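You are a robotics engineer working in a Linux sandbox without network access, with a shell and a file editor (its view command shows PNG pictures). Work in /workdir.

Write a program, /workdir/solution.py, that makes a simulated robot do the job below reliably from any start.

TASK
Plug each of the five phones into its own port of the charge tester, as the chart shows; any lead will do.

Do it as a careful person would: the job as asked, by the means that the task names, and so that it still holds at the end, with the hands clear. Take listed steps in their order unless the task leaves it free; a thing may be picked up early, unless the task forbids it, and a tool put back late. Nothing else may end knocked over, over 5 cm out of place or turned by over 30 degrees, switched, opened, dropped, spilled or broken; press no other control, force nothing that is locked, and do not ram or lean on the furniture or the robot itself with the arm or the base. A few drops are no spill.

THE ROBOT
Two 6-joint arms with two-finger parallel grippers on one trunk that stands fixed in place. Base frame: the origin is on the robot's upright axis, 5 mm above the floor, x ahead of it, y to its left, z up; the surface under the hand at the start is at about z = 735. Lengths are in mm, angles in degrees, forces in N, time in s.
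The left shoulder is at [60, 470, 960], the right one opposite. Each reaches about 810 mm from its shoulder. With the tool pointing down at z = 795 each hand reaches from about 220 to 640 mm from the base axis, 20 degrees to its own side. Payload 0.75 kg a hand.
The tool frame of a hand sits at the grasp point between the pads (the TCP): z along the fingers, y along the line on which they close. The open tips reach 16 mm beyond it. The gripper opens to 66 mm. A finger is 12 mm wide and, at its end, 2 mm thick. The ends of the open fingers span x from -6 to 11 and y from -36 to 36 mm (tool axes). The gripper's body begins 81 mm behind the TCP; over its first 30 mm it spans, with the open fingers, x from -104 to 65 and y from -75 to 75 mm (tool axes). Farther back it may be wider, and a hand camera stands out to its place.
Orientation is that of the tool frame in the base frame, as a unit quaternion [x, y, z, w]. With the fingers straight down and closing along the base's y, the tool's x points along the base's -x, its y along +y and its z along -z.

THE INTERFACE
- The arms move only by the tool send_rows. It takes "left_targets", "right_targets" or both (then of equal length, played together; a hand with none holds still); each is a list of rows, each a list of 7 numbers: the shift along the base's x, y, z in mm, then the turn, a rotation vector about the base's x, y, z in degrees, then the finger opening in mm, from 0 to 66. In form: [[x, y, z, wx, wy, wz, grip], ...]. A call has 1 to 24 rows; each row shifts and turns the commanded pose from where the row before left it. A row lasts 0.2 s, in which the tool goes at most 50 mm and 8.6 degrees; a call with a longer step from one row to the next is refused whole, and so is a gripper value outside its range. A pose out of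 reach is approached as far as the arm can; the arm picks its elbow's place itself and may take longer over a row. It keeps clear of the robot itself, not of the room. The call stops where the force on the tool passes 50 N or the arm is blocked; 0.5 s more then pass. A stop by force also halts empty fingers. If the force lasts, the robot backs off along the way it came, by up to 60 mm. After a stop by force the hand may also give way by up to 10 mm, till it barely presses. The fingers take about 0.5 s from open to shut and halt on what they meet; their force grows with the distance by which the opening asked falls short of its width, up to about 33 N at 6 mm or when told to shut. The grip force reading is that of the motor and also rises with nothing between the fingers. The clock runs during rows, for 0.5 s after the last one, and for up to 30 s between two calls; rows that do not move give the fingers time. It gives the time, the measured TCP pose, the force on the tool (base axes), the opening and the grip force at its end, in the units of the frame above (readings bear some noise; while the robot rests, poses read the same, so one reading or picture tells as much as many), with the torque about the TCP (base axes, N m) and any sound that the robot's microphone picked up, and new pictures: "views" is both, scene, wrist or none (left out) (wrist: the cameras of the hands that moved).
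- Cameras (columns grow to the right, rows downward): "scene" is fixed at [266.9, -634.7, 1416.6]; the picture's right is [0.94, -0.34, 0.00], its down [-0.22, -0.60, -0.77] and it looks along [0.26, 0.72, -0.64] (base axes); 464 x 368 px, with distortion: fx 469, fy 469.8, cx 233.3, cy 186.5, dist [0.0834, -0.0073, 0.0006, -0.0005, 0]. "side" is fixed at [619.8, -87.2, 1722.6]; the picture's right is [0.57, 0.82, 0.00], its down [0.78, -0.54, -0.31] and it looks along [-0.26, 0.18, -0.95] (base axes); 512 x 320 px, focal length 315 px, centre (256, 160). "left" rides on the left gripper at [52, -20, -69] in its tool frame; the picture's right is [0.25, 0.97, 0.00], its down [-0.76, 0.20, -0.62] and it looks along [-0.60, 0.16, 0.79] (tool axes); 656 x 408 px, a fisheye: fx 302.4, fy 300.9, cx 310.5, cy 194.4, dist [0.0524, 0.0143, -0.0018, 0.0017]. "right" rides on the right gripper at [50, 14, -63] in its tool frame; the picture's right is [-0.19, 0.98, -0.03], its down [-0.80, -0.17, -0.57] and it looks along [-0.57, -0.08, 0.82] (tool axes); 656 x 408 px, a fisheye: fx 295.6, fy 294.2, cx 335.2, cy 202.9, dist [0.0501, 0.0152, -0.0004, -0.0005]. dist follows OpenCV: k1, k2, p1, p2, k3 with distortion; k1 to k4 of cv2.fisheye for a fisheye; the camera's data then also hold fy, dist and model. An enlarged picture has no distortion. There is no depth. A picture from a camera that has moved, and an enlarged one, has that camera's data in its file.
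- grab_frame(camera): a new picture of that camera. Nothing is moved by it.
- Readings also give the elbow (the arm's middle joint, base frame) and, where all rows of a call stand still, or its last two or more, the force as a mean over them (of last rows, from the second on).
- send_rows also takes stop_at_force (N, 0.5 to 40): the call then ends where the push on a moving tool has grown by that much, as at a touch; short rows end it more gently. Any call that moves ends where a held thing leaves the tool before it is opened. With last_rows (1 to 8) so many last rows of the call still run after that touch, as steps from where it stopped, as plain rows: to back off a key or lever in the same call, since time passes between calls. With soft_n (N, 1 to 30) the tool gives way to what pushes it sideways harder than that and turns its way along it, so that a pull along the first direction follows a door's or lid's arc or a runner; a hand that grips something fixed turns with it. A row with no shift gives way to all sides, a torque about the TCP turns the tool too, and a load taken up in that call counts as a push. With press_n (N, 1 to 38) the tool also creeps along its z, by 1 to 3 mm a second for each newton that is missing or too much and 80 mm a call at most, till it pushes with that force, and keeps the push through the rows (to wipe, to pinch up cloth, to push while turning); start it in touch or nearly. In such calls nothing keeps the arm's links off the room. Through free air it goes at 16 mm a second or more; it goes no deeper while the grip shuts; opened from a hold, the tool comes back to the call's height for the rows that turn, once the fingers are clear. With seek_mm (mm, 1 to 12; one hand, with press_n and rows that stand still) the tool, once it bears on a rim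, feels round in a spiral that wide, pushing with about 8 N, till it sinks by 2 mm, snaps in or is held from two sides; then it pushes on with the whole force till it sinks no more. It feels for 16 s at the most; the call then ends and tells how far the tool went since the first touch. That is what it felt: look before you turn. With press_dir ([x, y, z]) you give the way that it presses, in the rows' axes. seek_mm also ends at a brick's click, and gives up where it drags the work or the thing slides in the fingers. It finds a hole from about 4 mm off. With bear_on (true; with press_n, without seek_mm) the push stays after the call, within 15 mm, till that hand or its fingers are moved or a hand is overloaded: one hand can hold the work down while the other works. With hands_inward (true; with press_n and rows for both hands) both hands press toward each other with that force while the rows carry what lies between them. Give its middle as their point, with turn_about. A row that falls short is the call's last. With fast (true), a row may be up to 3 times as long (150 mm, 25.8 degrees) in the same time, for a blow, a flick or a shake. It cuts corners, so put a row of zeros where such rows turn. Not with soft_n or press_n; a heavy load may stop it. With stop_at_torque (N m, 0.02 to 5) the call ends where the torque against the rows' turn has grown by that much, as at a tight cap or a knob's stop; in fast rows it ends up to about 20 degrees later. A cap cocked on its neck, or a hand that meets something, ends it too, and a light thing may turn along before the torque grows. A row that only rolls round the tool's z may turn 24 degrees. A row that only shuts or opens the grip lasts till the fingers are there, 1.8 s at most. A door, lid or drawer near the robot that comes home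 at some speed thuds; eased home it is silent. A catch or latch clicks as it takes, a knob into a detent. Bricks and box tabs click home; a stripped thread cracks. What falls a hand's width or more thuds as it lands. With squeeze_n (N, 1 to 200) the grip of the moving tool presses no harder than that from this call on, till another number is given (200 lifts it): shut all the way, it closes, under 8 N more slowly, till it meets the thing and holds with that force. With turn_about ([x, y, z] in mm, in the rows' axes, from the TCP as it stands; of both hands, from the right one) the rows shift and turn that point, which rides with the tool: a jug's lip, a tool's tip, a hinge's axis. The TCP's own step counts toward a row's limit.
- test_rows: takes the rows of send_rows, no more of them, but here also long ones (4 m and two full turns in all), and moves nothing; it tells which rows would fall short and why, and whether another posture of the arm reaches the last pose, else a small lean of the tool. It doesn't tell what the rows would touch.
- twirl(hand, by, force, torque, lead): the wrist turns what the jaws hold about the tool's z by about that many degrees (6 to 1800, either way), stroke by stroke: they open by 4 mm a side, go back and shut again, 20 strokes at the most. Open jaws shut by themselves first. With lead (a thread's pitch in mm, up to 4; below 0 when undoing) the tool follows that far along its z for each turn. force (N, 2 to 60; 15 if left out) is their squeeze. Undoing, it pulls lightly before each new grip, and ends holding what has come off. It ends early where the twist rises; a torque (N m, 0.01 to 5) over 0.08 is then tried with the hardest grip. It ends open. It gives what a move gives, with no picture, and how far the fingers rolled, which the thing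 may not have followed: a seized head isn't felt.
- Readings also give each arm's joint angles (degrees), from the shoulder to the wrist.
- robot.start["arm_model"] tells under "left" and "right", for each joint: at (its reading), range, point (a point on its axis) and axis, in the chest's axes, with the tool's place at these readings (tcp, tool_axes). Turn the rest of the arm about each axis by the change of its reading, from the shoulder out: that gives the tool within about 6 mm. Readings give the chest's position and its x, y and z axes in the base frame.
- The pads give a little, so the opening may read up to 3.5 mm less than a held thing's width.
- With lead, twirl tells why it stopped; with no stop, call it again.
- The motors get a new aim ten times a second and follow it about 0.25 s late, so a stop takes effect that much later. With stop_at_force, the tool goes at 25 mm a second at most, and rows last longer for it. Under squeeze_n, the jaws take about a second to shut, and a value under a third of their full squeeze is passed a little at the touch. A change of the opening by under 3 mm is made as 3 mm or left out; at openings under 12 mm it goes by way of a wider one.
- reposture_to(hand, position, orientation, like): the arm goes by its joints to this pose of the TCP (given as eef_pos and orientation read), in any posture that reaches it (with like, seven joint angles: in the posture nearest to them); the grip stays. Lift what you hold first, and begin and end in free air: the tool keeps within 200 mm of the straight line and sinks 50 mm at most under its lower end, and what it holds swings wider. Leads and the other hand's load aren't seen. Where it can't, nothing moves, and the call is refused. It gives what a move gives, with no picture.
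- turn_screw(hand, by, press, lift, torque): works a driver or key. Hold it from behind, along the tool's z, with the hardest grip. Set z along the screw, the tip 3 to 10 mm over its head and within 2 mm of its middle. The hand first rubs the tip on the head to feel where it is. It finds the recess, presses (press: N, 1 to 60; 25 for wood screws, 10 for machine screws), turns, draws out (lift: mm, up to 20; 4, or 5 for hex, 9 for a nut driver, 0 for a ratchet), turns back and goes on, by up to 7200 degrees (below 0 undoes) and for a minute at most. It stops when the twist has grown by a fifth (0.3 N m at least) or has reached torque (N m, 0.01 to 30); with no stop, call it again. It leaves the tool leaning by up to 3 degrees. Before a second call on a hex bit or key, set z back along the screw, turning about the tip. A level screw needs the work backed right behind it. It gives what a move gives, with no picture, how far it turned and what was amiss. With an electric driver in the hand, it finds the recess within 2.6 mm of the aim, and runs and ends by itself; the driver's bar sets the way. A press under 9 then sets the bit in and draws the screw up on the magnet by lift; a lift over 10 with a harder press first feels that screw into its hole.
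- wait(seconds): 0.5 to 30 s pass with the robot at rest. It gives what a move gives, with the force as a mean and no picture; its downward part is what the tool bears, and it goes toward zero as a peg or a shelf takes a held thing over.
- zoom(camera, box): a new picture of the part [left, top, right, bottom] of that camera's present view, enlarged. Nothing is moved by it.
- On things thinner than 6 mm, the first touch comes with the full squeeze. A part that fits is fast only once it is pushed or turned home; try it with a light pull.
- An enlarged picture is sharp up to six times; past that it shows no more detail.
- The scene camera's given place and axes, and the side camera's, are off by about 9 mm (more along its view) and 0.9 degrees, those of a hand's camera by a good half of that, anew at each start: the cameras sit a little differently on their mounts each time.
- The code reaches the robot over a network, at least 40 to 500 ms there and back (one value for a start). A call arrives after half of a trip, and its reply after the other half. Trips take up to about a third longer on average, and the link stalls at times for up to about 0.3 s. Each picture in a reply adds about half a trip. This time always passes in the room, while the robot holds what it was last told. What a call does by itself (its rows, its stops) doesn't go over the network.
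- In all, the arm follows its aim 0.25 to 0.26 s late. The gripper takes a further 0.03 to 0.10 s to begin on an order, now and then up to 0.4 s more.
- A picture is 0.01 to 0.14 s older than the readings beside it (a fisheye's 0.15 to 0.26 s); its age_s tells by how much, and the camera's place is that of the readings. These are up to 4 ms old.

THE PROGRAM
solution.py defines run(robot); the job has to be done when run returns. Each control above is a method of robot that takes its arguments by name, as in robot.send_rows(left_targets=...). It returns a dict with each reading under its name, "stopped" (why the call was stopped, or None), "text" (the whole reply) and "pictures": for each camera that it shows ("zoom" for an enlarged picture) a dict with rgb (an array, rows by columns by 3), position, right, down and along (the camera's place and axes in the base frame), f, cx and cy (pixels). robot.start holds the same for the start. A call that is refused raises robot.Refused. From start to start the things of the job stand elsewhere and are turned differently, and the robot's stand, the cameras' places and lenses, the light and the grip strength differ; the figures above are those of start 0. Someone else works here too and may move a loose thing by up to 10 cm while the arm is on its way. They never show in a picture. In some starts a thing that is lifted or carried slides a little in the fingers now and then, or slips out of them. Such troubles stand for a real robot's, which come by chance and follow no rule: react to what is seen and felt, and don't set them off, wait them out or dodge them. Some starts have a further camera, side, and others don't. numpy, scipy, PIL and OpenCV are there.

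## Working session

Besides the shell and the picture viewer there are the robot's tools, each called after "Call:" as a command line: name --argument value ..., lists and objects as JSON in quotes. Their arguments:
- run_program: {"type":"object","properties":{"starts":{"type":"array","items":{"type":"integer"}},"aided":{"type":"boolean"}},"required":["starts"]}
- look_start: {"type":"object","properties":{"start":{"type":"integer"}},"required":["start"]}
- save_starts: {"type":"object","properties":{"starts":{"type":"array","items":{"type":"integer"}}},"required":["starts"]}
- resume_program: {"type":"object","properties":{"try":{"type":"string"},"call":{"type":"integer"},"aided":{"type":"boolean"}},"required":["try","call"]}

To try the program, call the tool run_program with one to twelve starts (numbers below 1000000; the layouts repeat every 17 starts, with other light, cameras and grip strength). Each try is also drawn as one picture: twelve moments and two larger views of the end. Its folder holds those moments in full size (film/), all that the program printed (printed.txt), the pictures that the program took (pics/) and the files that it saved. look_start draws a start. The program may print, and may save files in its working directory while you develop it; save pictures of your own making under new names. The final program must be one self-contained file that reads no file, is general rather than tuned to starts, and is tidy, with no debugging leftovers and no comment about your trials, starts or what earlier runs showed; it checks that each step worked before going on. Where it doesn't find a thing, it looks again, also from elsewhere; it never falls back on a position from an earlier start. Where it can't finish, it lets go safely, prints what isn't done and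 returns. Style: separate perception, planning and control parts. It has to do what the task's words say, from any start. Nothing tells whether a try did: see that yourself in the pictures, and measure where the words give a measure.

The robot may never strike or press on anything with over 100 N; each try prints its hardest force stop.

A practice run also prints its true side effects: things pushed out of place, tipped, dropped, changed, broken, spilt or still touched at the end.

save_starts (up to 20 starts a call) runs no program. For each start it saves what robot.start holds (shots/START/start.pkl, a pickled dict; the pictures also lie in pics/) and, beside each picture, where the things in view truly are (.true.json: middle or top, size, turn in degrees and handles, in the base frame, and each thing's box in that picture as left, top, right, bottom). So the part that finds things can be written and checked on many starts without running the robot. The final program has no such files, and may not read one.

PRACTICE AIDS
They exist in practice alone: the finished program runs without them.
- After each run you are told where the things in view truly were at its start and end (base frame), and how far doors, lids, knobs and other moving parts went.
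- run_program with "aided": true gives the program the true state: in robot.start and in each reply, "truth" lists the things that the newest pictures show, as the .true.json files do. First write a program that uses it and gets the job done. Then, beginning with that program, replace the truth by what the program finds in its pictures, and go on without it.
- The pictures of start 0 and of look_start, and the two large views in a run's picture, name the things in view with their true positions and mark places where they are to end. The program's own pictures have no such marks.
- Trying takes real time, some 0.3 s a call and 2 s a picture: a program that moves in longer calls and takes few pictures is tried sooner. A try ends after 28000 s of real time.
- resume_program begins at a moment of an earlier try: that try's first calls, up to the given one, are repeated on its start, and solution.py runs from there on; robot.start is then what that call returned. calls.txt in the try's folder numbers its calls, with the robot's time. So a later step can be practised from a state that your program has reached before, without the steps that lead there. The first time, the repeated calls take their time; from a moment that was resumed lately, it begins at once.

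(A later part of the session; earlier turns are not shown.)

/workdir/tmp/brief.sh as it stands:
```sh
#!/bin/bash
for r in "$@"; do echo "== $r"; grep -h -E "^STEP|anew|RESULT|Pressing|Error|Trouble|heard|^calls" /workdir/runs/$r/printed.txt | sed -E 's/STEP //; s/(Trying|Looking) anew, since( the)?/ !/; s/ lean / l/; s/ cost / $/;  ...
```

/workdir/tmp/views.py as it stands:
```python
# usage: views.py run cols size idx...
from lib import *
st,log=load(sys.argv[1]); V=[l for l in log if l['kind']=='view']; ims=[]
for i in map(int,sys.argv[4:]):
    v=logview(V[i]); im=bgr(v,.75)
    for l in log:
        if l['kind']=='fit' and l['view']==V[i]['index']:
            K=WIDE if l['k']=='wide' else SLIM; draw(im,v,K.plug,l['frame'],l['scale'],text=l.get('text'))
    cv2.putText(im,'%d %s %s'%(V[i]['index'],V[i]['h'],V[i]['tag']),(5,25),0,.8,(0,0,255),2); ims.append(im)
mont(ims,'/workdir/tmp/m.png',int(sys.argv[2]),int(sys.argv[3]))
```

View /workdir/tmp/m2.png

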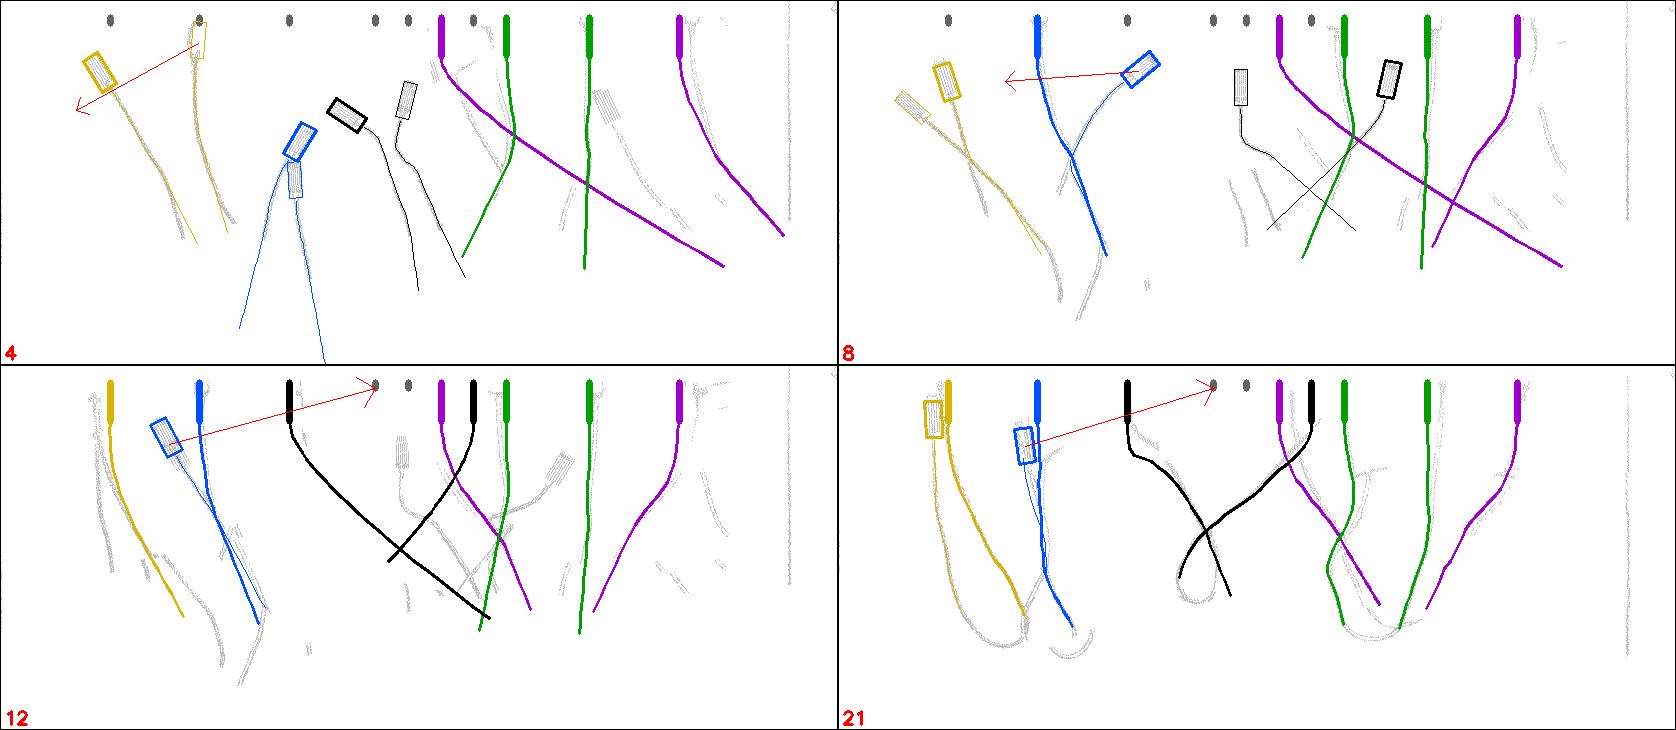

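View /workdir/tmp/m.png

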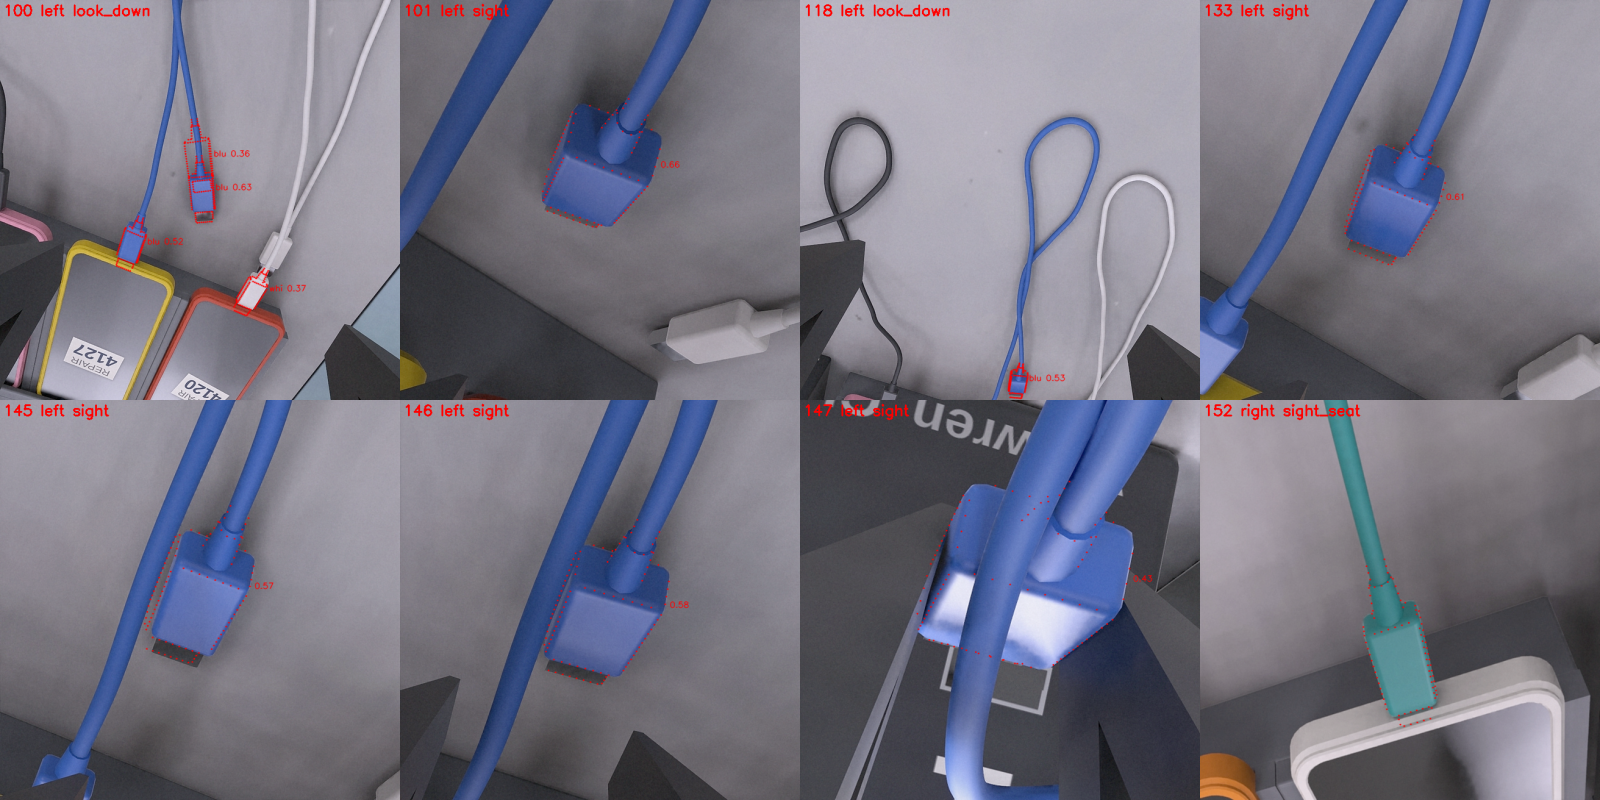

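```bash
cd /workdir/tmp && for r in 120 122 128 130 134 135; do W=90 ./brief.sh 022_start$r | grep -B1 -E "^==| ! | P |VIA" | grep -v "^--"; done; grep -h -A1 "stopped in row" ../runs/022_*/printed.txt | grep -v "^--" | sed -E 's/the force on the tool//; s/, which is over.*//' | cut -c1-200
```

```text
== 022_start120
13 v105 blue-w.67 (-89,300,38) l b l34 $2.2>p1
 P port 1 home.
14 v112 white-w.61 (-105,227,-59) l b l16 $4.0>p2 VIA(-105,227,-5) l45
 ! fingers closed to 3.7 mm on the white wide plug.
15 v116 white-w.50 (-86,217,-47) l body@-7 l16 $3.9>p2 VIA(-86,217,-18) l45
 ! left arm cannot reach.
17 v122 white-w.60 (-173,243,-91) l b l45 $3.2>p2
 P ph 3 home.
 P port 5 home.
== 022_start122
15 v113 black-w.52 (-45,60,-74) l cord@-43 l12 $9.1>(-58,93,-60)
16 v114 black-w.60 (-44,100,-53) l b l0 [16. 14.] $3.7>p4 VIA(-44,100,-21) l34
 ! black wide plug is not where it seemed to be.
17 v120 black-w.55 (-34,93,-39) l cord@-44 l0 $13.2>(-89,42,-68)
18 v121 black-w.59 (-70,40,-54) l b l16 [ 9. 16.] $19.4>p4 VIA(-70,40,-21) l34
 ! black wide plug is not where it seemed to be.
19 v125 black-w.55 (-60,32,-47) l body@-7 l16 [ 7. 16.] $22.2>p4 VIA(-60,32,-33) l34
 ! black wide plug is not where it seemed to be.
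20 v130 black-w.46 (-55,29,-50) l cord@-122 l12 [ 9. 16.] $19.2>(-85,28,-50)
21 v131 black-w.63 (-102,34,-63) l b l16 $3.4>p4 VIA(-102,34,-25) l34
== 022_start128
8 v84 black-s.54 (-50,-36,-7) r body@-7 l0 [ 9. 16.] $3.6>(-162,93,73)
 ! fingers closed to 7.0 mm on the black slim plug.
== 022_start130
6 v77 white-s.37 (-74,236,34) l cord@-75 l12 $1.8>(-133,256,41)
 ! a finger did not get down beside the white slim plug.
9 v84 white-s.38 (-122,188,29) l b l34 $1.8>ph2
 P ph 2 home.
10 v90 black-s.56 (-77,25,-2) r b l45 $2.6>ph4
 P ph 4 home.
12 v102 blue-s.58 (-183,130,-9) l body@0 l45 [ 3. 16.] $3.8>ph1
 P ph 1 home.
 P ph 1 home.
 P ph 1 home.
13 v110 blue-w.64 (-182,133,-38) r b l16 [14. 16.] $1.7>p1
14 v122 white-w.53 (-142,37,-117) r body@0 l-20 $13.1>p2 VIA(-142,37,-81) l28
 ! white wide plug is not where it seemed to be.
== 022_start134
16 v115 purple-w.53 (-6,-145,-17) r cord@-76 l25 $18.8>(-69,-158,-20)
 ! right  4 (right hand): the held thing left the tool; 
17 v118 purple-w.55 (-6,-145,-18) r cord@-115 l12 [16.  8.] $18.9>(-56,-109,-18)
 ! a finger did not get down beside the purple wide plug.
== 022_start135
11 v94 blue-s.59 (-36,83,-32) l b l22 $1.2>ph1
 P ph 1 home.
12 v103 blue-w.57 (-21,183,-7) l cord@-106 l0 [12. 16.] $40.8>(-67,142,-7)
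 ! left arm did not get where it was sent.
 ! left arm did not get where it was sent.
15 v107 blue-w.63 (-38,184,4) l b l28 $8.4>p1
 P ph 1 home.
 P ph 1 home.
   [call 376] ['stopped in row 6 (left hand):  passed its limit at 50 N (the readings are from after the stop); the commanded pose is now the measured one']
   press False 3N(5.6 -0.2 -0.1) 8N(6.8 -0.1 -0.4) 8N(6.8 -0.1 -0.4) 12N(7.4 -0.2 -0.1) (10.8 -0.7 -0.4)
   [call 505] ['stopped in row 5 (left hand):  passed its limit at 50 N (the readings are from after the stop); the commanded pose is now the measured one']
   press False 3N(6.2 -0.4 -0.0) 8N(6.6 -0.3 0.0) 13N(7.0 0.2 -0.3) 18N(8.4 0.3 -0.1) (8.2 -0.9 -0.5)
   [call 526] ['stopped in row 6 (left hand):  passed its limit at 50 N (the readings are from after the stop); the commanded pose is now the measured one']
   press False 3N(3.9 0.1 0.4) 3N(5.8 -0.1 0.3) 3N(6.2 -0.2 0.2) 8N(6.8 -0.2 0.1) 13N(7.3 -0.1 -0.2) 16N(10.3 0.1 0.2) (9.9 -0.7 -0.3)
   [call 546] ['stopped in row 3 (left hand):  passed its limit at 50 N (the readings are from after the stop); the commanded pose is now the measured one']
   press False 3N(6.1 0.7 -0.3) 3N(6.3 -0.1 -0.5) 8N(7.4 -0.3 -0.9) 13N(7.4 0.0 -0.7) 18N(7.7 0.2 -0.5) (7.7 -1.0 -0.6)
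   [call 326] ['stopped in row 6 (right hand):  passed its limit at 50 N (the readings are from after the stop); the commanded pose is now the measured one']
   press False 3N(3.2 0.4 -0.5) 3N(4.1 0.2 -1.1) 8N(5.4 0.1 -1.1) 8N(5.4 0.1 -1.2) 13N(7.2 0.5 -1.5) 13N(7.2 0.5 -1.5) (6.6 -0.7 -1.2)
   [call 343] ['stopped in row 6 (right hand):  passed its limit at 50 N (the readings are from after the stop); the commanded pose is now the measured one']
   press False 3N(3.0 0.4 -1.0) 3N(2.9 0.3 -1.1) 8N(6.8 0.2 -0.9) 8N(7.9 0.4 -1.3) 13N(8.0 0.8 -1.5) 18N(8.2 1.2 -1.8) (7.6 -0.1 -1.1)
   [call 487] ['stopped in row 6 (right hand):  passed its limit at 50 N (the readings are from after the stop); the commanded pose is now the measured one']
   press False 3N(5.9 0.1 -0.3) 8N(7.2 0.4 -0.3) 8N(7.2 0.4 -0.3) 13N(7.6 0.2 -0.5) 18N(8.1 0.1 -1.0) (6.9 0.9 -0.4)
   [call 216] ['heard: snap', 'stopped in row 7 (right hand):  passed its limit at 50 N (the readings are from after the stop); the commanded pose is now the measured one']
   press True 3N(0.9 0.7 0.1) 3N(1.0 0.7 0.1) 8N(2.8 0.6 -0.1) 8N(2.8 0.6 -0.1) 13N(3.9 0.7 0.1) 18N(5.8 0.7 -0.3) 18N(6.2 0.8 -0.3) 20N(6.7 0.7 -0.2) (7.5 0.9 -0.1)
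   [call 505] ['stopped in row 4 (right hand): the held thing left the tool; the commanded pose is now the measured one']
Trying anew, since the right arm was stopped in row 4 (right hand): the held thing left the tool; the commanded pose is now the measured one.
  top 115 pur-w:0.53
```

```bash
cd /workdir/tmp && (sed -n '/^STEP 14 /,/^STEP 17/p' ../runs/022_start120/printed.txt; sed -n '/^STEP 16 /,/^STEP 17/p;/^STEP 18 /,/^STEP 20/p;/^STEP 21/,/held/p' ../runs/022_start122/printed.txt; sed -n '/^STEP 14 /,/^STEP 15/p' ../runs/022_start130/printed.txt;  sed -n '/^STEP 29 /,/held/p' ../runs/022_start133/printed.txt) | grep -v "  top" | cut -c1-120; python3 views.py 022_start122 6 300 115 116 122 123 126 127
```

```text
STEP 14 c520 v112 white wide 0.61 (-105,227,-59) l body@-3 lean 16 [16. 16.] cost 4.0 -> port 2 VIA(-105,227,-5) l45
   lying 112 q 0.72/1 [ 0.85 -0.3   0.15 -0.61  1.56 -0.1 ]
   lying 113 q 0.68/1 [-0.6  -0.12  1.3   0.49 -0.27  0.02]
   landed 0.7 miss [0.96 0.35] plug z 1.5
   width 15.2 excess -0.04
   lying 114 q 0.45/82 [ 1.94 -0.23  2.28  2.53 -4.78 -4.47]
   width 3.7 excess -11.54
Trying anew, since the fingers closed to 3.7 mm on the white wide plug.
STEP 15 c542 v116 white wide 0.50 (-86,217,-47) l body@-7 lean 16 [16. 16.] cost 3.9 -> port 2 VIA(-86,217,-18) l45
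   lying 116 q 0.71/1 [ 0.72 -0.27  0.06 -0.59  1.57 -0.19]
   lying 117 q 0.62/1 [-0.07 -0.16  0.33  0.13 -0.89 -0.14]
   landed 0.8 miss [0.73 0.87] plug z 0.4
   width 15.2 excess -0.04
   lying 118 q 0.37/82 [ 4.84 -0.42  2.59  3.01 -2.97 -5.14]
Trying anew, since the left arm cannot reach.
STEP 16 c562 v121 white wide 0.53 (-87,214,-49) l cord@-43 lean 12 [16. 16.] cost 5.6 -> REST(-150,241,-72)
   landed 0.8 miss [0.49 0.46] plug z 0.0
   width 1.9 excess -0.65
STEP 17 c573 v122 white wide 0.60 (-173,243,-91) l body@-3 lean 45 [16. 16.] cost 3.2 -> port 2
STEP 16 c495 v114 black wide 0.60 (-44,100,-53) l body@-3 lean 0 [16. 14.] cost 3.7 -> port 4 VIA(-44,100,-21) l34
   lying 114 q 0.59/1 [ 0.05 -0.11 -0.6   1.64  0.5  -0.11]
   lying 115 q 0.52/82 [-0.48 -0.18  1.51  1.05  2.31 -0.13]
   landed -0.4 miss [-0.    0.84] plug z 0.9
   width 15.8 excess -0.15
   lying 116 q 0.33/82 None
Trying anew, since the black wide plug is not where it seemed to be.
STEP 17 c517 v120 black wide 0.55 (-34,93,-39) l cord@-44 lean 0 [16. 16.] cost 13.2 -> REST(-89,42,-68)
STEP 18 c528 v121 black wide 0.59 (-70,40,-54) l body@-3 lean 16 [ 9. 16.] cost 19.4 -> port 4 VIA(-70,40,-21) l34
   lying 121 q 0.54/82 [ 0.03 -0.18 -0.21  4.34  1.78  0.36]
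   lying 122 q 0.50/82 [ 1.1   0.09 -1.46 -0.29 -2.3   0.13]
   landed -0.2 miss [0.68 0.1 ] plug z -1.7
   width 15.8 excess -0.15
   lying 123 q 0.32/82 None
Trying anew, since the black wide plug is not where it seemed to be.
STEP 19 c546 v125 black wide 0.55 (-60,32,-47) l body@-7 lean 16 [ 7. 16.] cost 22.2 -> port 4 VIA(-60,32,-33) l34
   lying 125 q 0.53/82 [ 0.68 -0.48 -0.76  3.47 -0.49 -0.45]
   lying 126 q 0.50/82 [ 0.71  0.23 -1.04 -1.81 -1.4  -0.26]
   landed -0.2 miss [-0.89  0.35] plug z -1.8
   width 15.8 excess -0.15
   lying 127 q 0.41/82 None
Trying anew, since the black wide plug is not where it seemed to be.
STEP 20 c566 v130 black wide 0.46 (-55,29,-50) l cord@-122 lean 12 [ 9. 16.] cost 19.2 -> REST(-85,28,-50)
STEP 21 c577 v131 black wide 0.63 (-102,34,-63) l body@-3 lean 16 [16. 16.] cost 3.4 -> port 4 VIA(-102,34,-25) l34
   lying 131 q 0.63/1 [ 0.46 -0.22 -0.87  1.41 -0.14 -0.34]
   lying 132 q 0.57/1 [ 0.82  0.18 -1.09 -0.44 -2.26 -0.2 ]
   landed 1.2 miss [ 1.3  -0.16] plug z -2.0
   width 15.8 excess -0.15
   lying 133 q 0.46/82 [ 4.51  0.45 -0.04 -3.01 -0.23 -9.52]
   width 16.1 excess 0.15
   held 134 q 0.58/7 [ 5.12  0.45 -0.88 -0.14 -0.17  1.31] ('wide', [474.0, -29.0, 775.0], 1.0, 90)
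STEP 14 c604 v122 white wide 0.53 (-142,37,-117) r body@0 lean -20 [16. 16.] cost 13.1 -> port 2 VIA(-142,37,-81) l28
   lying 122 q 0.59/1 [-1.11 -0.84  0.27  1.21  3.06  5.76]
   lying 123 q 0.60/1 [ 0.01  0.13  0.93  0.08  7.25 -1.04]
   landed 4.5 miss [-0.49 -0.16] plug z 1.2
   width 14.4 excess -0.00
   lying 124 q 0.31/82 None
Trying anew, since the white wide plug is not where it seemed to be.
STEP 15 c625 v126 white wide 0.41 (-140,33,-96) r body@0 lean 22 [13. 16.] cost 11.9 -> port 2
STEP 29 c796 v192 white wide 0.53 (-131,18,-99) r body@-3 lean 8 [16. 16.] cost 3.4 -> port 2 VIA(-131,18,-69) l16
   lying 192 q 0.65/1 [ 0.89 -0.27  0.36 -0.47  6.08  1.12]
   lying 193 q 0.61/1 [-0.44  0.05  0.93  0.13  1.3  -0.01]
   landed -0.2 miss [ 0.   -1.47] plug z 1.3
   width 13.9 excess -0.04
   lying 194 q 0.57/1 [  1.21   2.4    2.16   3.08   3.33 -11.69]
   width 14.2 excess 0.26
   held 195 q 0.61/5 [-3.69  0.01 -0.95  0.85  4.59  0.53] ('wide', [499.0, -40.0, 788.0], -5.0, 86)
```

View /workdir/tmp/m.png

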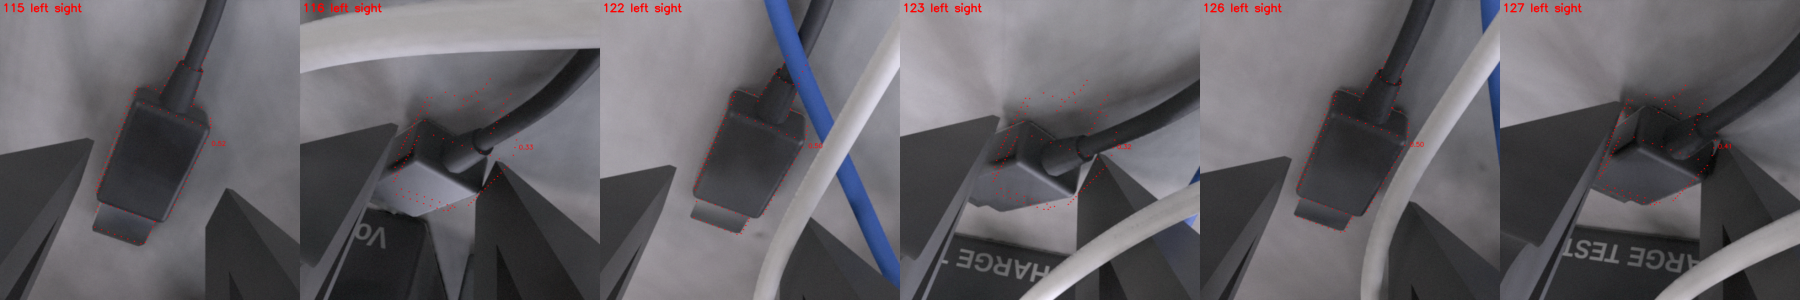

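```bash
cd /workdir && wc -l src/*.py && cat src/h_handle.py src/i_job.py src/z_run.py
```

```text
   175 src/a_geometry.py
   270 src/b_vision.py
   216 src/c_model.py
   441 src/d_find.py
   371 src/e_plan.py
   179 src/f_arm.py
   130 src/g_survey.py
   264 src/h_handle.py
   143 src/i_job.py
    15 src/z_run.py
  2204 total
# ======================================================================================================================
# Control: handling a plug
# ======================================================================================================================

PAD_GIVE = 1.05


class Grasp:
    """Takes a plug off the table and keeps track of its pose in the fingers."""

    def __init__(self, arm, rig, pinch):
        self.arm, self.rig, self.pinch, self.plug = arm, rig, pinch, pinch.plug
        self.hold = None

    def sight(self, views, spread):
        if self.pinch.part == "body":
            plug, planned = self.plug, self.pinch.stance
            views.append(self.arm.look(plug.place, 80))
            frame = find_lying_plug(views, plug, spread)
            if frame is None:
                raise NotThere(f"the {plug} is not where it seemed to be")
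            plug.frame, plug.measured = frame, True
            change = difference(self.pinch.stance, planned)
            if np.linalg.norm(change[:3]) > 12 or np.linalg.norm(change[3:]) > 18:
                raise Trouble(f"the {plug} lies otherwise than it seemed to")

    def land(self):
        """Set the open fingers down on the table to either side of the plug."""
        arm, views = self.arm, []
        arm.opening = self.pinch.opening
        arm.move(raised(self.pinch.landing, 80), raised(self.pinch.landing, 50))
        self.sight(views, [3, 3, 0.5, 2, 2, 4, 0.005])
        glide = Glide(arm, (0, 0, -1))
        glide.back_off(self.pinch.landing, 30)
        glide.advance(self.pinch.landing, -17)
        glide.correct(0.8)
        self.sight(views, [1, 1, 1, 3, 3, 1, 0.005])
        landing = self.pinch.landing
        glide.advance(landing, -11, rows=3)
        glide.correct(0.5)
        glide.advance(landing, 1.2)
        if arm.tool[2, 3] - landing[2, 3] > (self.plug.half[2] + 0.5 if self.pinch.part == "body" else 3):
            raise Trouble(f"a finger did not get down beside the {self.plug}")

    def close(self, tolerance=0.6):
        """Shut the fingers. Their opening tells whether they have the plug, and nothing else with it."""
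        self.arm.grip(0)
        excess = self.arm.width + PAD_GIVE - self.pinch.width
        if not -2 < excess < tolerance:
            other_kind = abs(excess) > 3 and self.pinch.part == "body"
            raise (NotThere if other_kind else Trouble)(f"the fingers closed to {self.arm.width} mm on the {self.plug}")
        seen = inverse(self.arm.tool) @ self.plug.frame
        pitch = -np.degrees(np.arcsin((self.pinch.tool(LEVEL) @ seen)[2, 0]))
        self.hold = inverse(self.pinch.tool(LEVEL)) @ tilted(0, pitch)
        self.hold[[0, 2], 3] = seen[[0, 2], 3]

    def regrip(self, rest, lean):
        """Turn the plug and take it with another lean. The fingers stay round it, so its cord cannot turn it back."""
        arm, goal = self.arm, rest @ inverse(self.hold)
        arm.move(raised(arm.tool, 6), raised(goal, 6), raised(goal, 1), step=8)
        arm.grip(self.pinch.width + 3)
        self.pinch, self.plug.frame, self.hold = replace(self.pinch, lean=lean), rest, None
        arm.move(raised(self.pinch.tool(rest), 1.5), step=12)
        self.sight([], [3, 1.5, 1, 3, 3, 6, 0.005])
        arm.move(raised(self.pinch.tool(self.pinch.stance), 0.5), step=4)
        self.close()

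    def lift(self):
        """Draw the plug out from under whatever hangs over it, and raise it."""
        behind = apply(inverse(self.rig.frame), self.plug.place)[0]
        drawn = pose(-self.rig.frame[:3, 0] * max(behind + 60, 10)) @ self.arm.tool
        self.arm.move(raised(self.arm.tool, 5), raised(drawn, 12), raised(drawn, 58), step=12)

    def take(self, regrip):
        self.land()
        self.close()
        if regrip:
            self.regrip(*regrip)
        if self.pinch.part == "body":
            self.lift()

    def check(self, view):
        """See how the plug lies in the fingers now."""
        hold = find_held_plug(view, self.plug, self.hold)
        if hold is None or self.arm.width < self.pinch.width - 3.5:
            raise Trouble(f"the {self.plug} has slipped in the fingers")
        self.hold = hold

    def lay_down(self, step):
        if self.pinch.part == "body":
            self.arm.move(raised(step.goal, 58), step=18)
            self.arm.move(raised(step.goal, 1.5), step=8)
        else:
            self.arm.move(raised(self.arm.tool, 8), raised(step.goal, 8), raised(step.goal, 4), step=6)
        self.plug.frame = step.rest

    def let_go(self):
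        arm = self.arm
        if arm.opening == 0:
            arm.grip(max(arm.width, self.pinch.width) + 7)
        self.hold = None
        back = -arm.tool[:3, 2]
        arm.send([(*back * 8, 0, 0, 0)] * 3 + [(*back * 6 + (0, 0, 12), 0, 0, 0)] * 3 + [np.zeros(6)] * 2)


class Insertion:
    """Finds a socket's mouth with the nose of a held plug, and presses the plug home."""
    OFFSETS = grid(np.arange(-3, 3.1, 0.2), np.arange(-3, 3.1, 0.2))
    CATCH, FORCE_LIMIT = 0.95, 44

    def __init__(self, grasp, socket):
        self.grasp, self.arm, self.socket = grasp, grasp.arm, socket
        self.mouth, self.stop = socket.frame @ pose((socket.slide, 0, 0)), 0
        self.length = socket.kind.plug.nose[0] * grasp.plug.scale
        self.glide = Glide(self.arm, socket.frame[:3, 0], self.tip[:3, 3])
        self.misses = []

    @property
    def tip(self):
        return self.grasp.hold @ pose((self.socket.kind.plug.reach * self.grasp.plug.scale, 0, 0))

    @property
    def offset(self):
        """Where the nose's tip is, seen from the mouth."""
        return (inverse(self.mouth) @ self.arm.tool @ self.tip)[:3, 3]

    def tool_at(self, *offset):
        return self.mouth @ pose(offset) @ self.socket.entry(self.arm.side) @ inverse(self.tip)

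    def lookout(self):
        """The tool's pose from which the camera sees most of the socket between the fingers."""
        rim = apply(self.mouth, self.socket.kind.rim.lines[0] * 1.5)
        return min((self.tool_at(-15, aside, -self.grasp.pinch.lean / 10) for aside in range(-9, 10)),
                   key=lambda tool: Fingers(self.arm.width).hide(self.arm.mount[:3, 3], apply(inverse(tool), rim)).sum())

    def sight(self, contact, may_rise):
        """Measure the plug and the mouth in one picture, or from above if the hand hides the mouth."""
        self.arm.move(self.lookout(), step=10)
        view = self.arm.look(apply(self.arm.tool @ self.grasp.hold, (5, 0, 1)), 60)
        self.grasp.check(view)
        if not self.locate(view, 1.5, contact) and may_rise:
            self.arm.move(self.tool_at(-14, -16 * np.sign(self.arm.mount[1, 3]), 42), step=15)
            self.locate(self.arm.look(self.mouth[:3, 3], 60), 2.5, contact)
            self.arm.move(self.tool_at(-15, 0, 0), step=10)

    def locate(self, view, spread, contact):
        """Put the mouth on its line of sight. A phone may have slid along its rack, and where the tool has had
        contact beside the mouth, that tells best how far ahead it is."""
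        fit = find_socket(view, replace(self.socket, frame=self.mouth), self.grasp.plug.scale, spread, 0.45)
        if fit:
            ray = (fit.place - view.eye) / ((fit.place - view.eye) @ self.mouth[:3, 0])
            slid = (self.mouth[2, 3] - fit.place[2]) / ray[2] * (self.socket.kind is SLIM)
            if contact is not None and slid > -0.8:
                felt = (inverse(self.mouth) @ contact @ self.tip)[0, 3]
                slid += 0.8 * np.clip(felt - 0.4 - slid, -4, 3)
                self.stop = np.clip(apply(inverse(self.socket.frame), fit.place + slid * ray)[0], -3, 3)
            self.mouth[:3, 3] = fit.place + slid * ray * (contact is not None or slid < -1.7)
        return fit is not None

    def catches(self, offset):
        return 1 / (1 + (np.abs(self.OFFSETS - offset).max(1) / self.CATCH) ** 6)

    def touch(self):
        """Set the nose on the spot where the mouth most likely is."""
        odds = (1 + (self.OFFSETS ** 2 / (0.8, 1.4)).sum(1)) ** -3.0
        for miss in self.misses:
            odds *= 1 - 0.85 * self.catches(apply(inverse(self.mouth), miss)[1:])
        target = self.tool_at(0, *max(self.OFFSETS, key=lambda offset: self.catches(offset) @ odds))
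        self.glide.back_off(target, 16)
        for distance, share in ((-8, 0.8), (-3.5, 0.5)):
            self.glide.advance(target, distance)
            self.glide.correct(share)
        self.glide.advance(target, 1.5)
        self.misses.append((self.arm.tool @ self.tip)[:3, 3])
        for distance in np.arange(self.slack, 4, -6)[::-1]:
            self.glide.advance(target, distance)
        return target

    @property
    def slack(self):
        """How far a phone will slide before it meets its stop."""
        return max(0, (inverse(self.mouth) @ self.socket.frame)[0, 3] + self.stop)

    def press(self, target):
        """Push on, the harder the deeper the nose is, until the plug snaps home. Tells whether it did."""
        snaps, effort, bearable, depth = self.arm.heard.count("snap"), 3, 3, self.offset[0]
        with contextlib.suppress(Stopped):
            while self.arm.heard.count("snap") == snaps:
                way = self.slack + self.length - depth
                allowed = min(np.interp(way, (4.3, 6.8), (28, 11)), bearable)
                if effort > allowed + 4 or way < -5 or np.abs(self.offset[1:]).max() > 3.3:
                    break
                force = min(effort, allowed)
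                self.glide.advance(target, depth + (2 if effort < 8 else 1), force=force)
                bearable = (force + 3) * self.FORCE_LIMIT / max(self.arm.force, 1) - 3
                gain, depth = self.offset[0] - depth, self.offset[0]
                effort += 5 * (gain < 1.2)
        self.glide.advance(target, self.offset[0])
        return self.arm.heard.count("snap") > snaps

    def looks_home(self):
        """Whether the nose is deep in the mouth, and not merely pushed back in the fingers."""
        if self.offset[0] > self.slack + self.length - 2:
            self.grasp.check(self.arm.look(apply(self.arm.tool, self.grasp.hold[:3, 3]), 60))
        return self.offset[0] > self.slack + self.length - 2 and np.abs(self.offset[1:]).max() < 2.8

    def carry_out(self):
        self.arm.move(self.tool_at(-38, 0, 22), raised(self.lookout(), 20), step=18)
        contact = None
        for attempt in range(6):
            self.sight(contact, may_rise=attempt in (0, 3))
            target = self.touch()
            if self.press(target) or self.looks_home():
                return
            contact = self.arm.tool
            self.glide.back_off(target, 4, rows=8)
            self.arm.move(self.tool_at(-12, 0, 0), step=4)
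        raise Trouble(f"the {self.grasp.plug} does not go into {self.socket.name}")


def sight_seat(arm, rig, socket):
    """How a plug sits in a socket, or None. Where none shows at once, two wider views search round it."""
    place, scale = apply(socket.frame, (-18, 0, 0)), rig.scale(socket.kind)
    arm.opening, socket.slide = 66, 0
    face(arm, place, heading_of(socket.frame), 25, 50, 20)
    seat = find_seated_plug(arm.look(place, 70), socket, scale)
    if seat is None:
        place, views = apply(socket.frame, (-35, 0, 0)), []
        for turn, *stance in ((-30, 25, 90, 12), (12, 55, 80, 20)):
            face(arm, place, heading_of(socket.frame) + arm.side * turn, *stance)
            views.append(arm.look(place, 110))
        seat = find_stray_plug(views, socket, scale)
        if seat is None and socket.kind is SLIM:
            socket.slide = find_slide(views[-1], socket, scale)
    return seat


def press_home(arm, lean, rig, socket, seat):
    """Take hold of a plug that stands out of its socket, set it straight and push it in."""
    plug = Plug(socket.kind, socket.lead, socket.frame, rig.scale(socket.kind))
    off = beyond(difference(seat, LEVEL), (0, 2, 2, 12, 12, 14))
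    front = socket.frame @ socket.entry(arm.side) @ pose(off[:3], off[3:].clip(-MOST_TILT, MOST_TILT))
    plug.frame = front @ pose((-plug.half[0], 0, 0))
    grasp = Grasp(arm, rig, body_pinches(plug, [lean])[0])
    tool = grasp.pinch.tool(plug.frame)
    arm.opening = grasp.pinch.width + 10
    arm.move(raised(tool, 45), raised(tool, 25))
    try:
        glide = Glide(arm, (0, 0, -1))
        glide.back_off(tool, 30)
        glide.advance(tool, -12)
        glide.correct(0.8)
        glide.advance(tool, 0)
        grasp.close(tolerance=1.5)
        insertion = Insertion(grasp, socket)
        if off[1:].any():
            arm.move(insertion.tool_at(insertion.offset[0], 0, 0), step=15)
        target = insertion.tool_at(0, 0, 0)
        insertion.glide.back_off(target, -insertion.offset[0])
        return insertion.press(target)
    finally:
        grasp.let_go()


# ======================================================================================================================
# The job
# ======================================================================================================================

class Job:
    MOST_STEPS, MOST_SWEEPS = 45, 12

    def __init__(self, arms):
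        self.arms = arms
        self.rig, colours = survey(arms)
        order = match_colours(sight_chart(arms, self.rig), [colours[phone] for phone in self.rig.phones])
        self.pairs = [(port, self.rig.phones[index]) for port, index in zip(self.rig.ports, order)]
        for port, phone in self.pairs:
            phone.name = f"the phone for {port.name}"
        self.bench = Bench(self.rig)
        self.planner = Planner(arms, self.rig, self.bench, self.pairs)
        self.steps = self.sweeps = 0

    @property
    def empty_sockets(self):
        return [socket for pair in self.pairs for socket in pair if not socket.lead]

    def use(self, arm):
        for other in self.arms:
            if other is not arm and not other.parked:
                other.park()
        return arm

    def look_at(self, place, height=270):
        arm = self.use(self.planner.arms_for(place)[0])
        arm.opening = 66
        place = np.r_[place[:2], self.rig.table]
        missing = self.bench.missing_kinds() if self.sweeps > 1 else []
        self.bench.take_in(look_down(arm, place, height, 120), place, missing)

    def sweep(self):
        """Look over the table before the rig, each time from other places."""
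        behind, first, height = ((-85, 10, 290), (-170, 60, 290), (-50, 50, 230), (-130, -40, 240))[self.sweeps % 4]
        self.sweeps += 1
        for across in np.arange(self.rig.span[0] + first, self.rig.span[1] + 60, 120):
            self.look_at(apply(self.rig.frame, (behind, across, 0)), height)
        for plug in self.planner.wishes():
            if plug.merit < 0.42:
                self.look_at(plug.place, 220)

    def next_step(self):
        """The best step, planned on new pictures of the places that it touches."""
        for looks in itertools.count():
            step = self.planner.next_step()
            stale = [place for place in step.places[:3 if looks < 6 else 1] if not self.bench.is_fresh(place)] if step else []
            if not stale:
                return step
            self.look_at(stale[0])

    def put_back(self, grasp, socket):
        """Lay a plug that is still in the fingers on a free spot, unless its nose is in the socket."""
        arm, plug = grasp.arm, grasp.plug
        if grasp.hold is not None and arm.width > 6:
            distance = np.linalg.norm(difference(arm.tool @ grasp.hold, socket.frame)[:3])
            if distance > plug.kind.plug.reach * plug.scale - 3:
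                arm.send([(*self.rig.frame[:3, 0] * -3, 0, 0, 0)] * 4 + [(-2, 0, 6, 0, 0, 0)] * 4)
                if step := self.planner.setting_down(arm, grasp.pinch, socket):
                    grasp.lay_down(step)

    def check_seat(self, socket):
        """See whether a plug is home in a socket, and press it home if not. Tells whether all was well at once."""
        for attempt in range(4):
            arm, lean = min(self.planner.servers[socket], key=lambda server: server[0].parked)
            seat = sight_seat(self.use(arm), self.rig, socket)
            socket.home = is_home(seat, socket.presses)
            if seat is None:
                socket.lead, socket.presses = None, 0
                del self.bench.hanging[socket]
            if seat is None or socket.home or attempt == 3:
                return socket.home and attempt == 0
            print(f"Pressing the plug in {socket.name} home.")
            with contextlib.suppress(Trouble):
                snapped = press_home(arm, lean, self.rig, socket, seat)
                socket.presses = 1 if snapped else socket.presses + 1
            arm.park()

    def carry_out(self, step):
        arm, plug, socket = self.use(step.arm), step.pinch.plug, step.socket
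        grasp, offered = Grasp(arm, self.rig, step.pinch), False
        self.steps += 1
        self.planner.note(step)
        self.bench.watched.clear()
        try:
            grasp.take(step.regrip)
            self.planner.bind(plug.colour, socket)
            if step.goal is None:
                offered = True
                Insertion(grasp, socket).carry_out()
            else:
                grasp.lay_down(step)
            grasp.let_go()
        except Trouble as trouble:
            print(f"Trying anew, since {trouble}.")
            if isinstance(trouble, NotThere):
                self.bench.mistaken.append(replace(plug))
            with contextlib.suppress(Trouble):
                self.put_back(grasp, socket)
            with contextlib.suppress(Trouble):
                grasp.let_go()
            arm.park()
        if offered:
            socket.lead, self.bench.hanging[socket] = plug.colour, hanging_course(plug, socket, self.rig.table)
            self.check_seat(socket)
        if socket.lead:
            self.bench.candidates = [other for other in self.bench.candidates if not other.overlaps(plug)]
        else:
            self.look_at(plug.place)

    def inspect(self):
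        """Check every plug that was put in. Tells whether all were home."""
        for arm in self.arms:
            arm.heard = ""
        sockets = sorted((socket for socket in self.rig.sockets if socket.lead), key=lambda socket: socket.frame[1, 3])
        return all([self.check_seat(socket) for socket in sockets])

    def go_on(self):
        """Do what comes next. Tells whether the job is done."""
        if not self.empty_sockets or any("pop" in arm.heard for arm in self.arms):
            self.steps += 3
            return self.inspect() and not self.empty_sockets
        all_found = len(self.planner.wishes()) == len(self.empty_sockets)
        if (all_found or self.sweeps >= 2 + self.steps // 6) and (step := self.next_step()):
            self.carry_out(step)
        else:
            self.sweep()
        return False

    def finish(self):
        while self.steps < self.MOST_STEPS and self.sweeps < self.MOST_SWEEPS:
            try:
                if self.go_on():
                    return
            except Trouble as trouble:
                print(f"Looking anew, since {trouble}.")
                self.steps += 1
                self.use(None)


def run(robot):
    arms, job = [Arm(robot, name) for name in ("left", "right")], None
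    try:
        for arm in arms:
            arm.park()
        job = Job(arms)
        job.finish()
    except Trouble as trouble:
        print(f"Giving up, since {trouble}.")
    for arm in arms:
        with contextlib.suppress(Trouble):
            arm.opening = max(arm.opening, 30)
            arm.park()
    undone = [socket.name for pair in job.pairs for socket in pair if not socket.home] if job else ["any socket"]
    print(f"Not done: no plug is home in {', '.join(undone)}." if undone else "All five phones are plugged in.")
```

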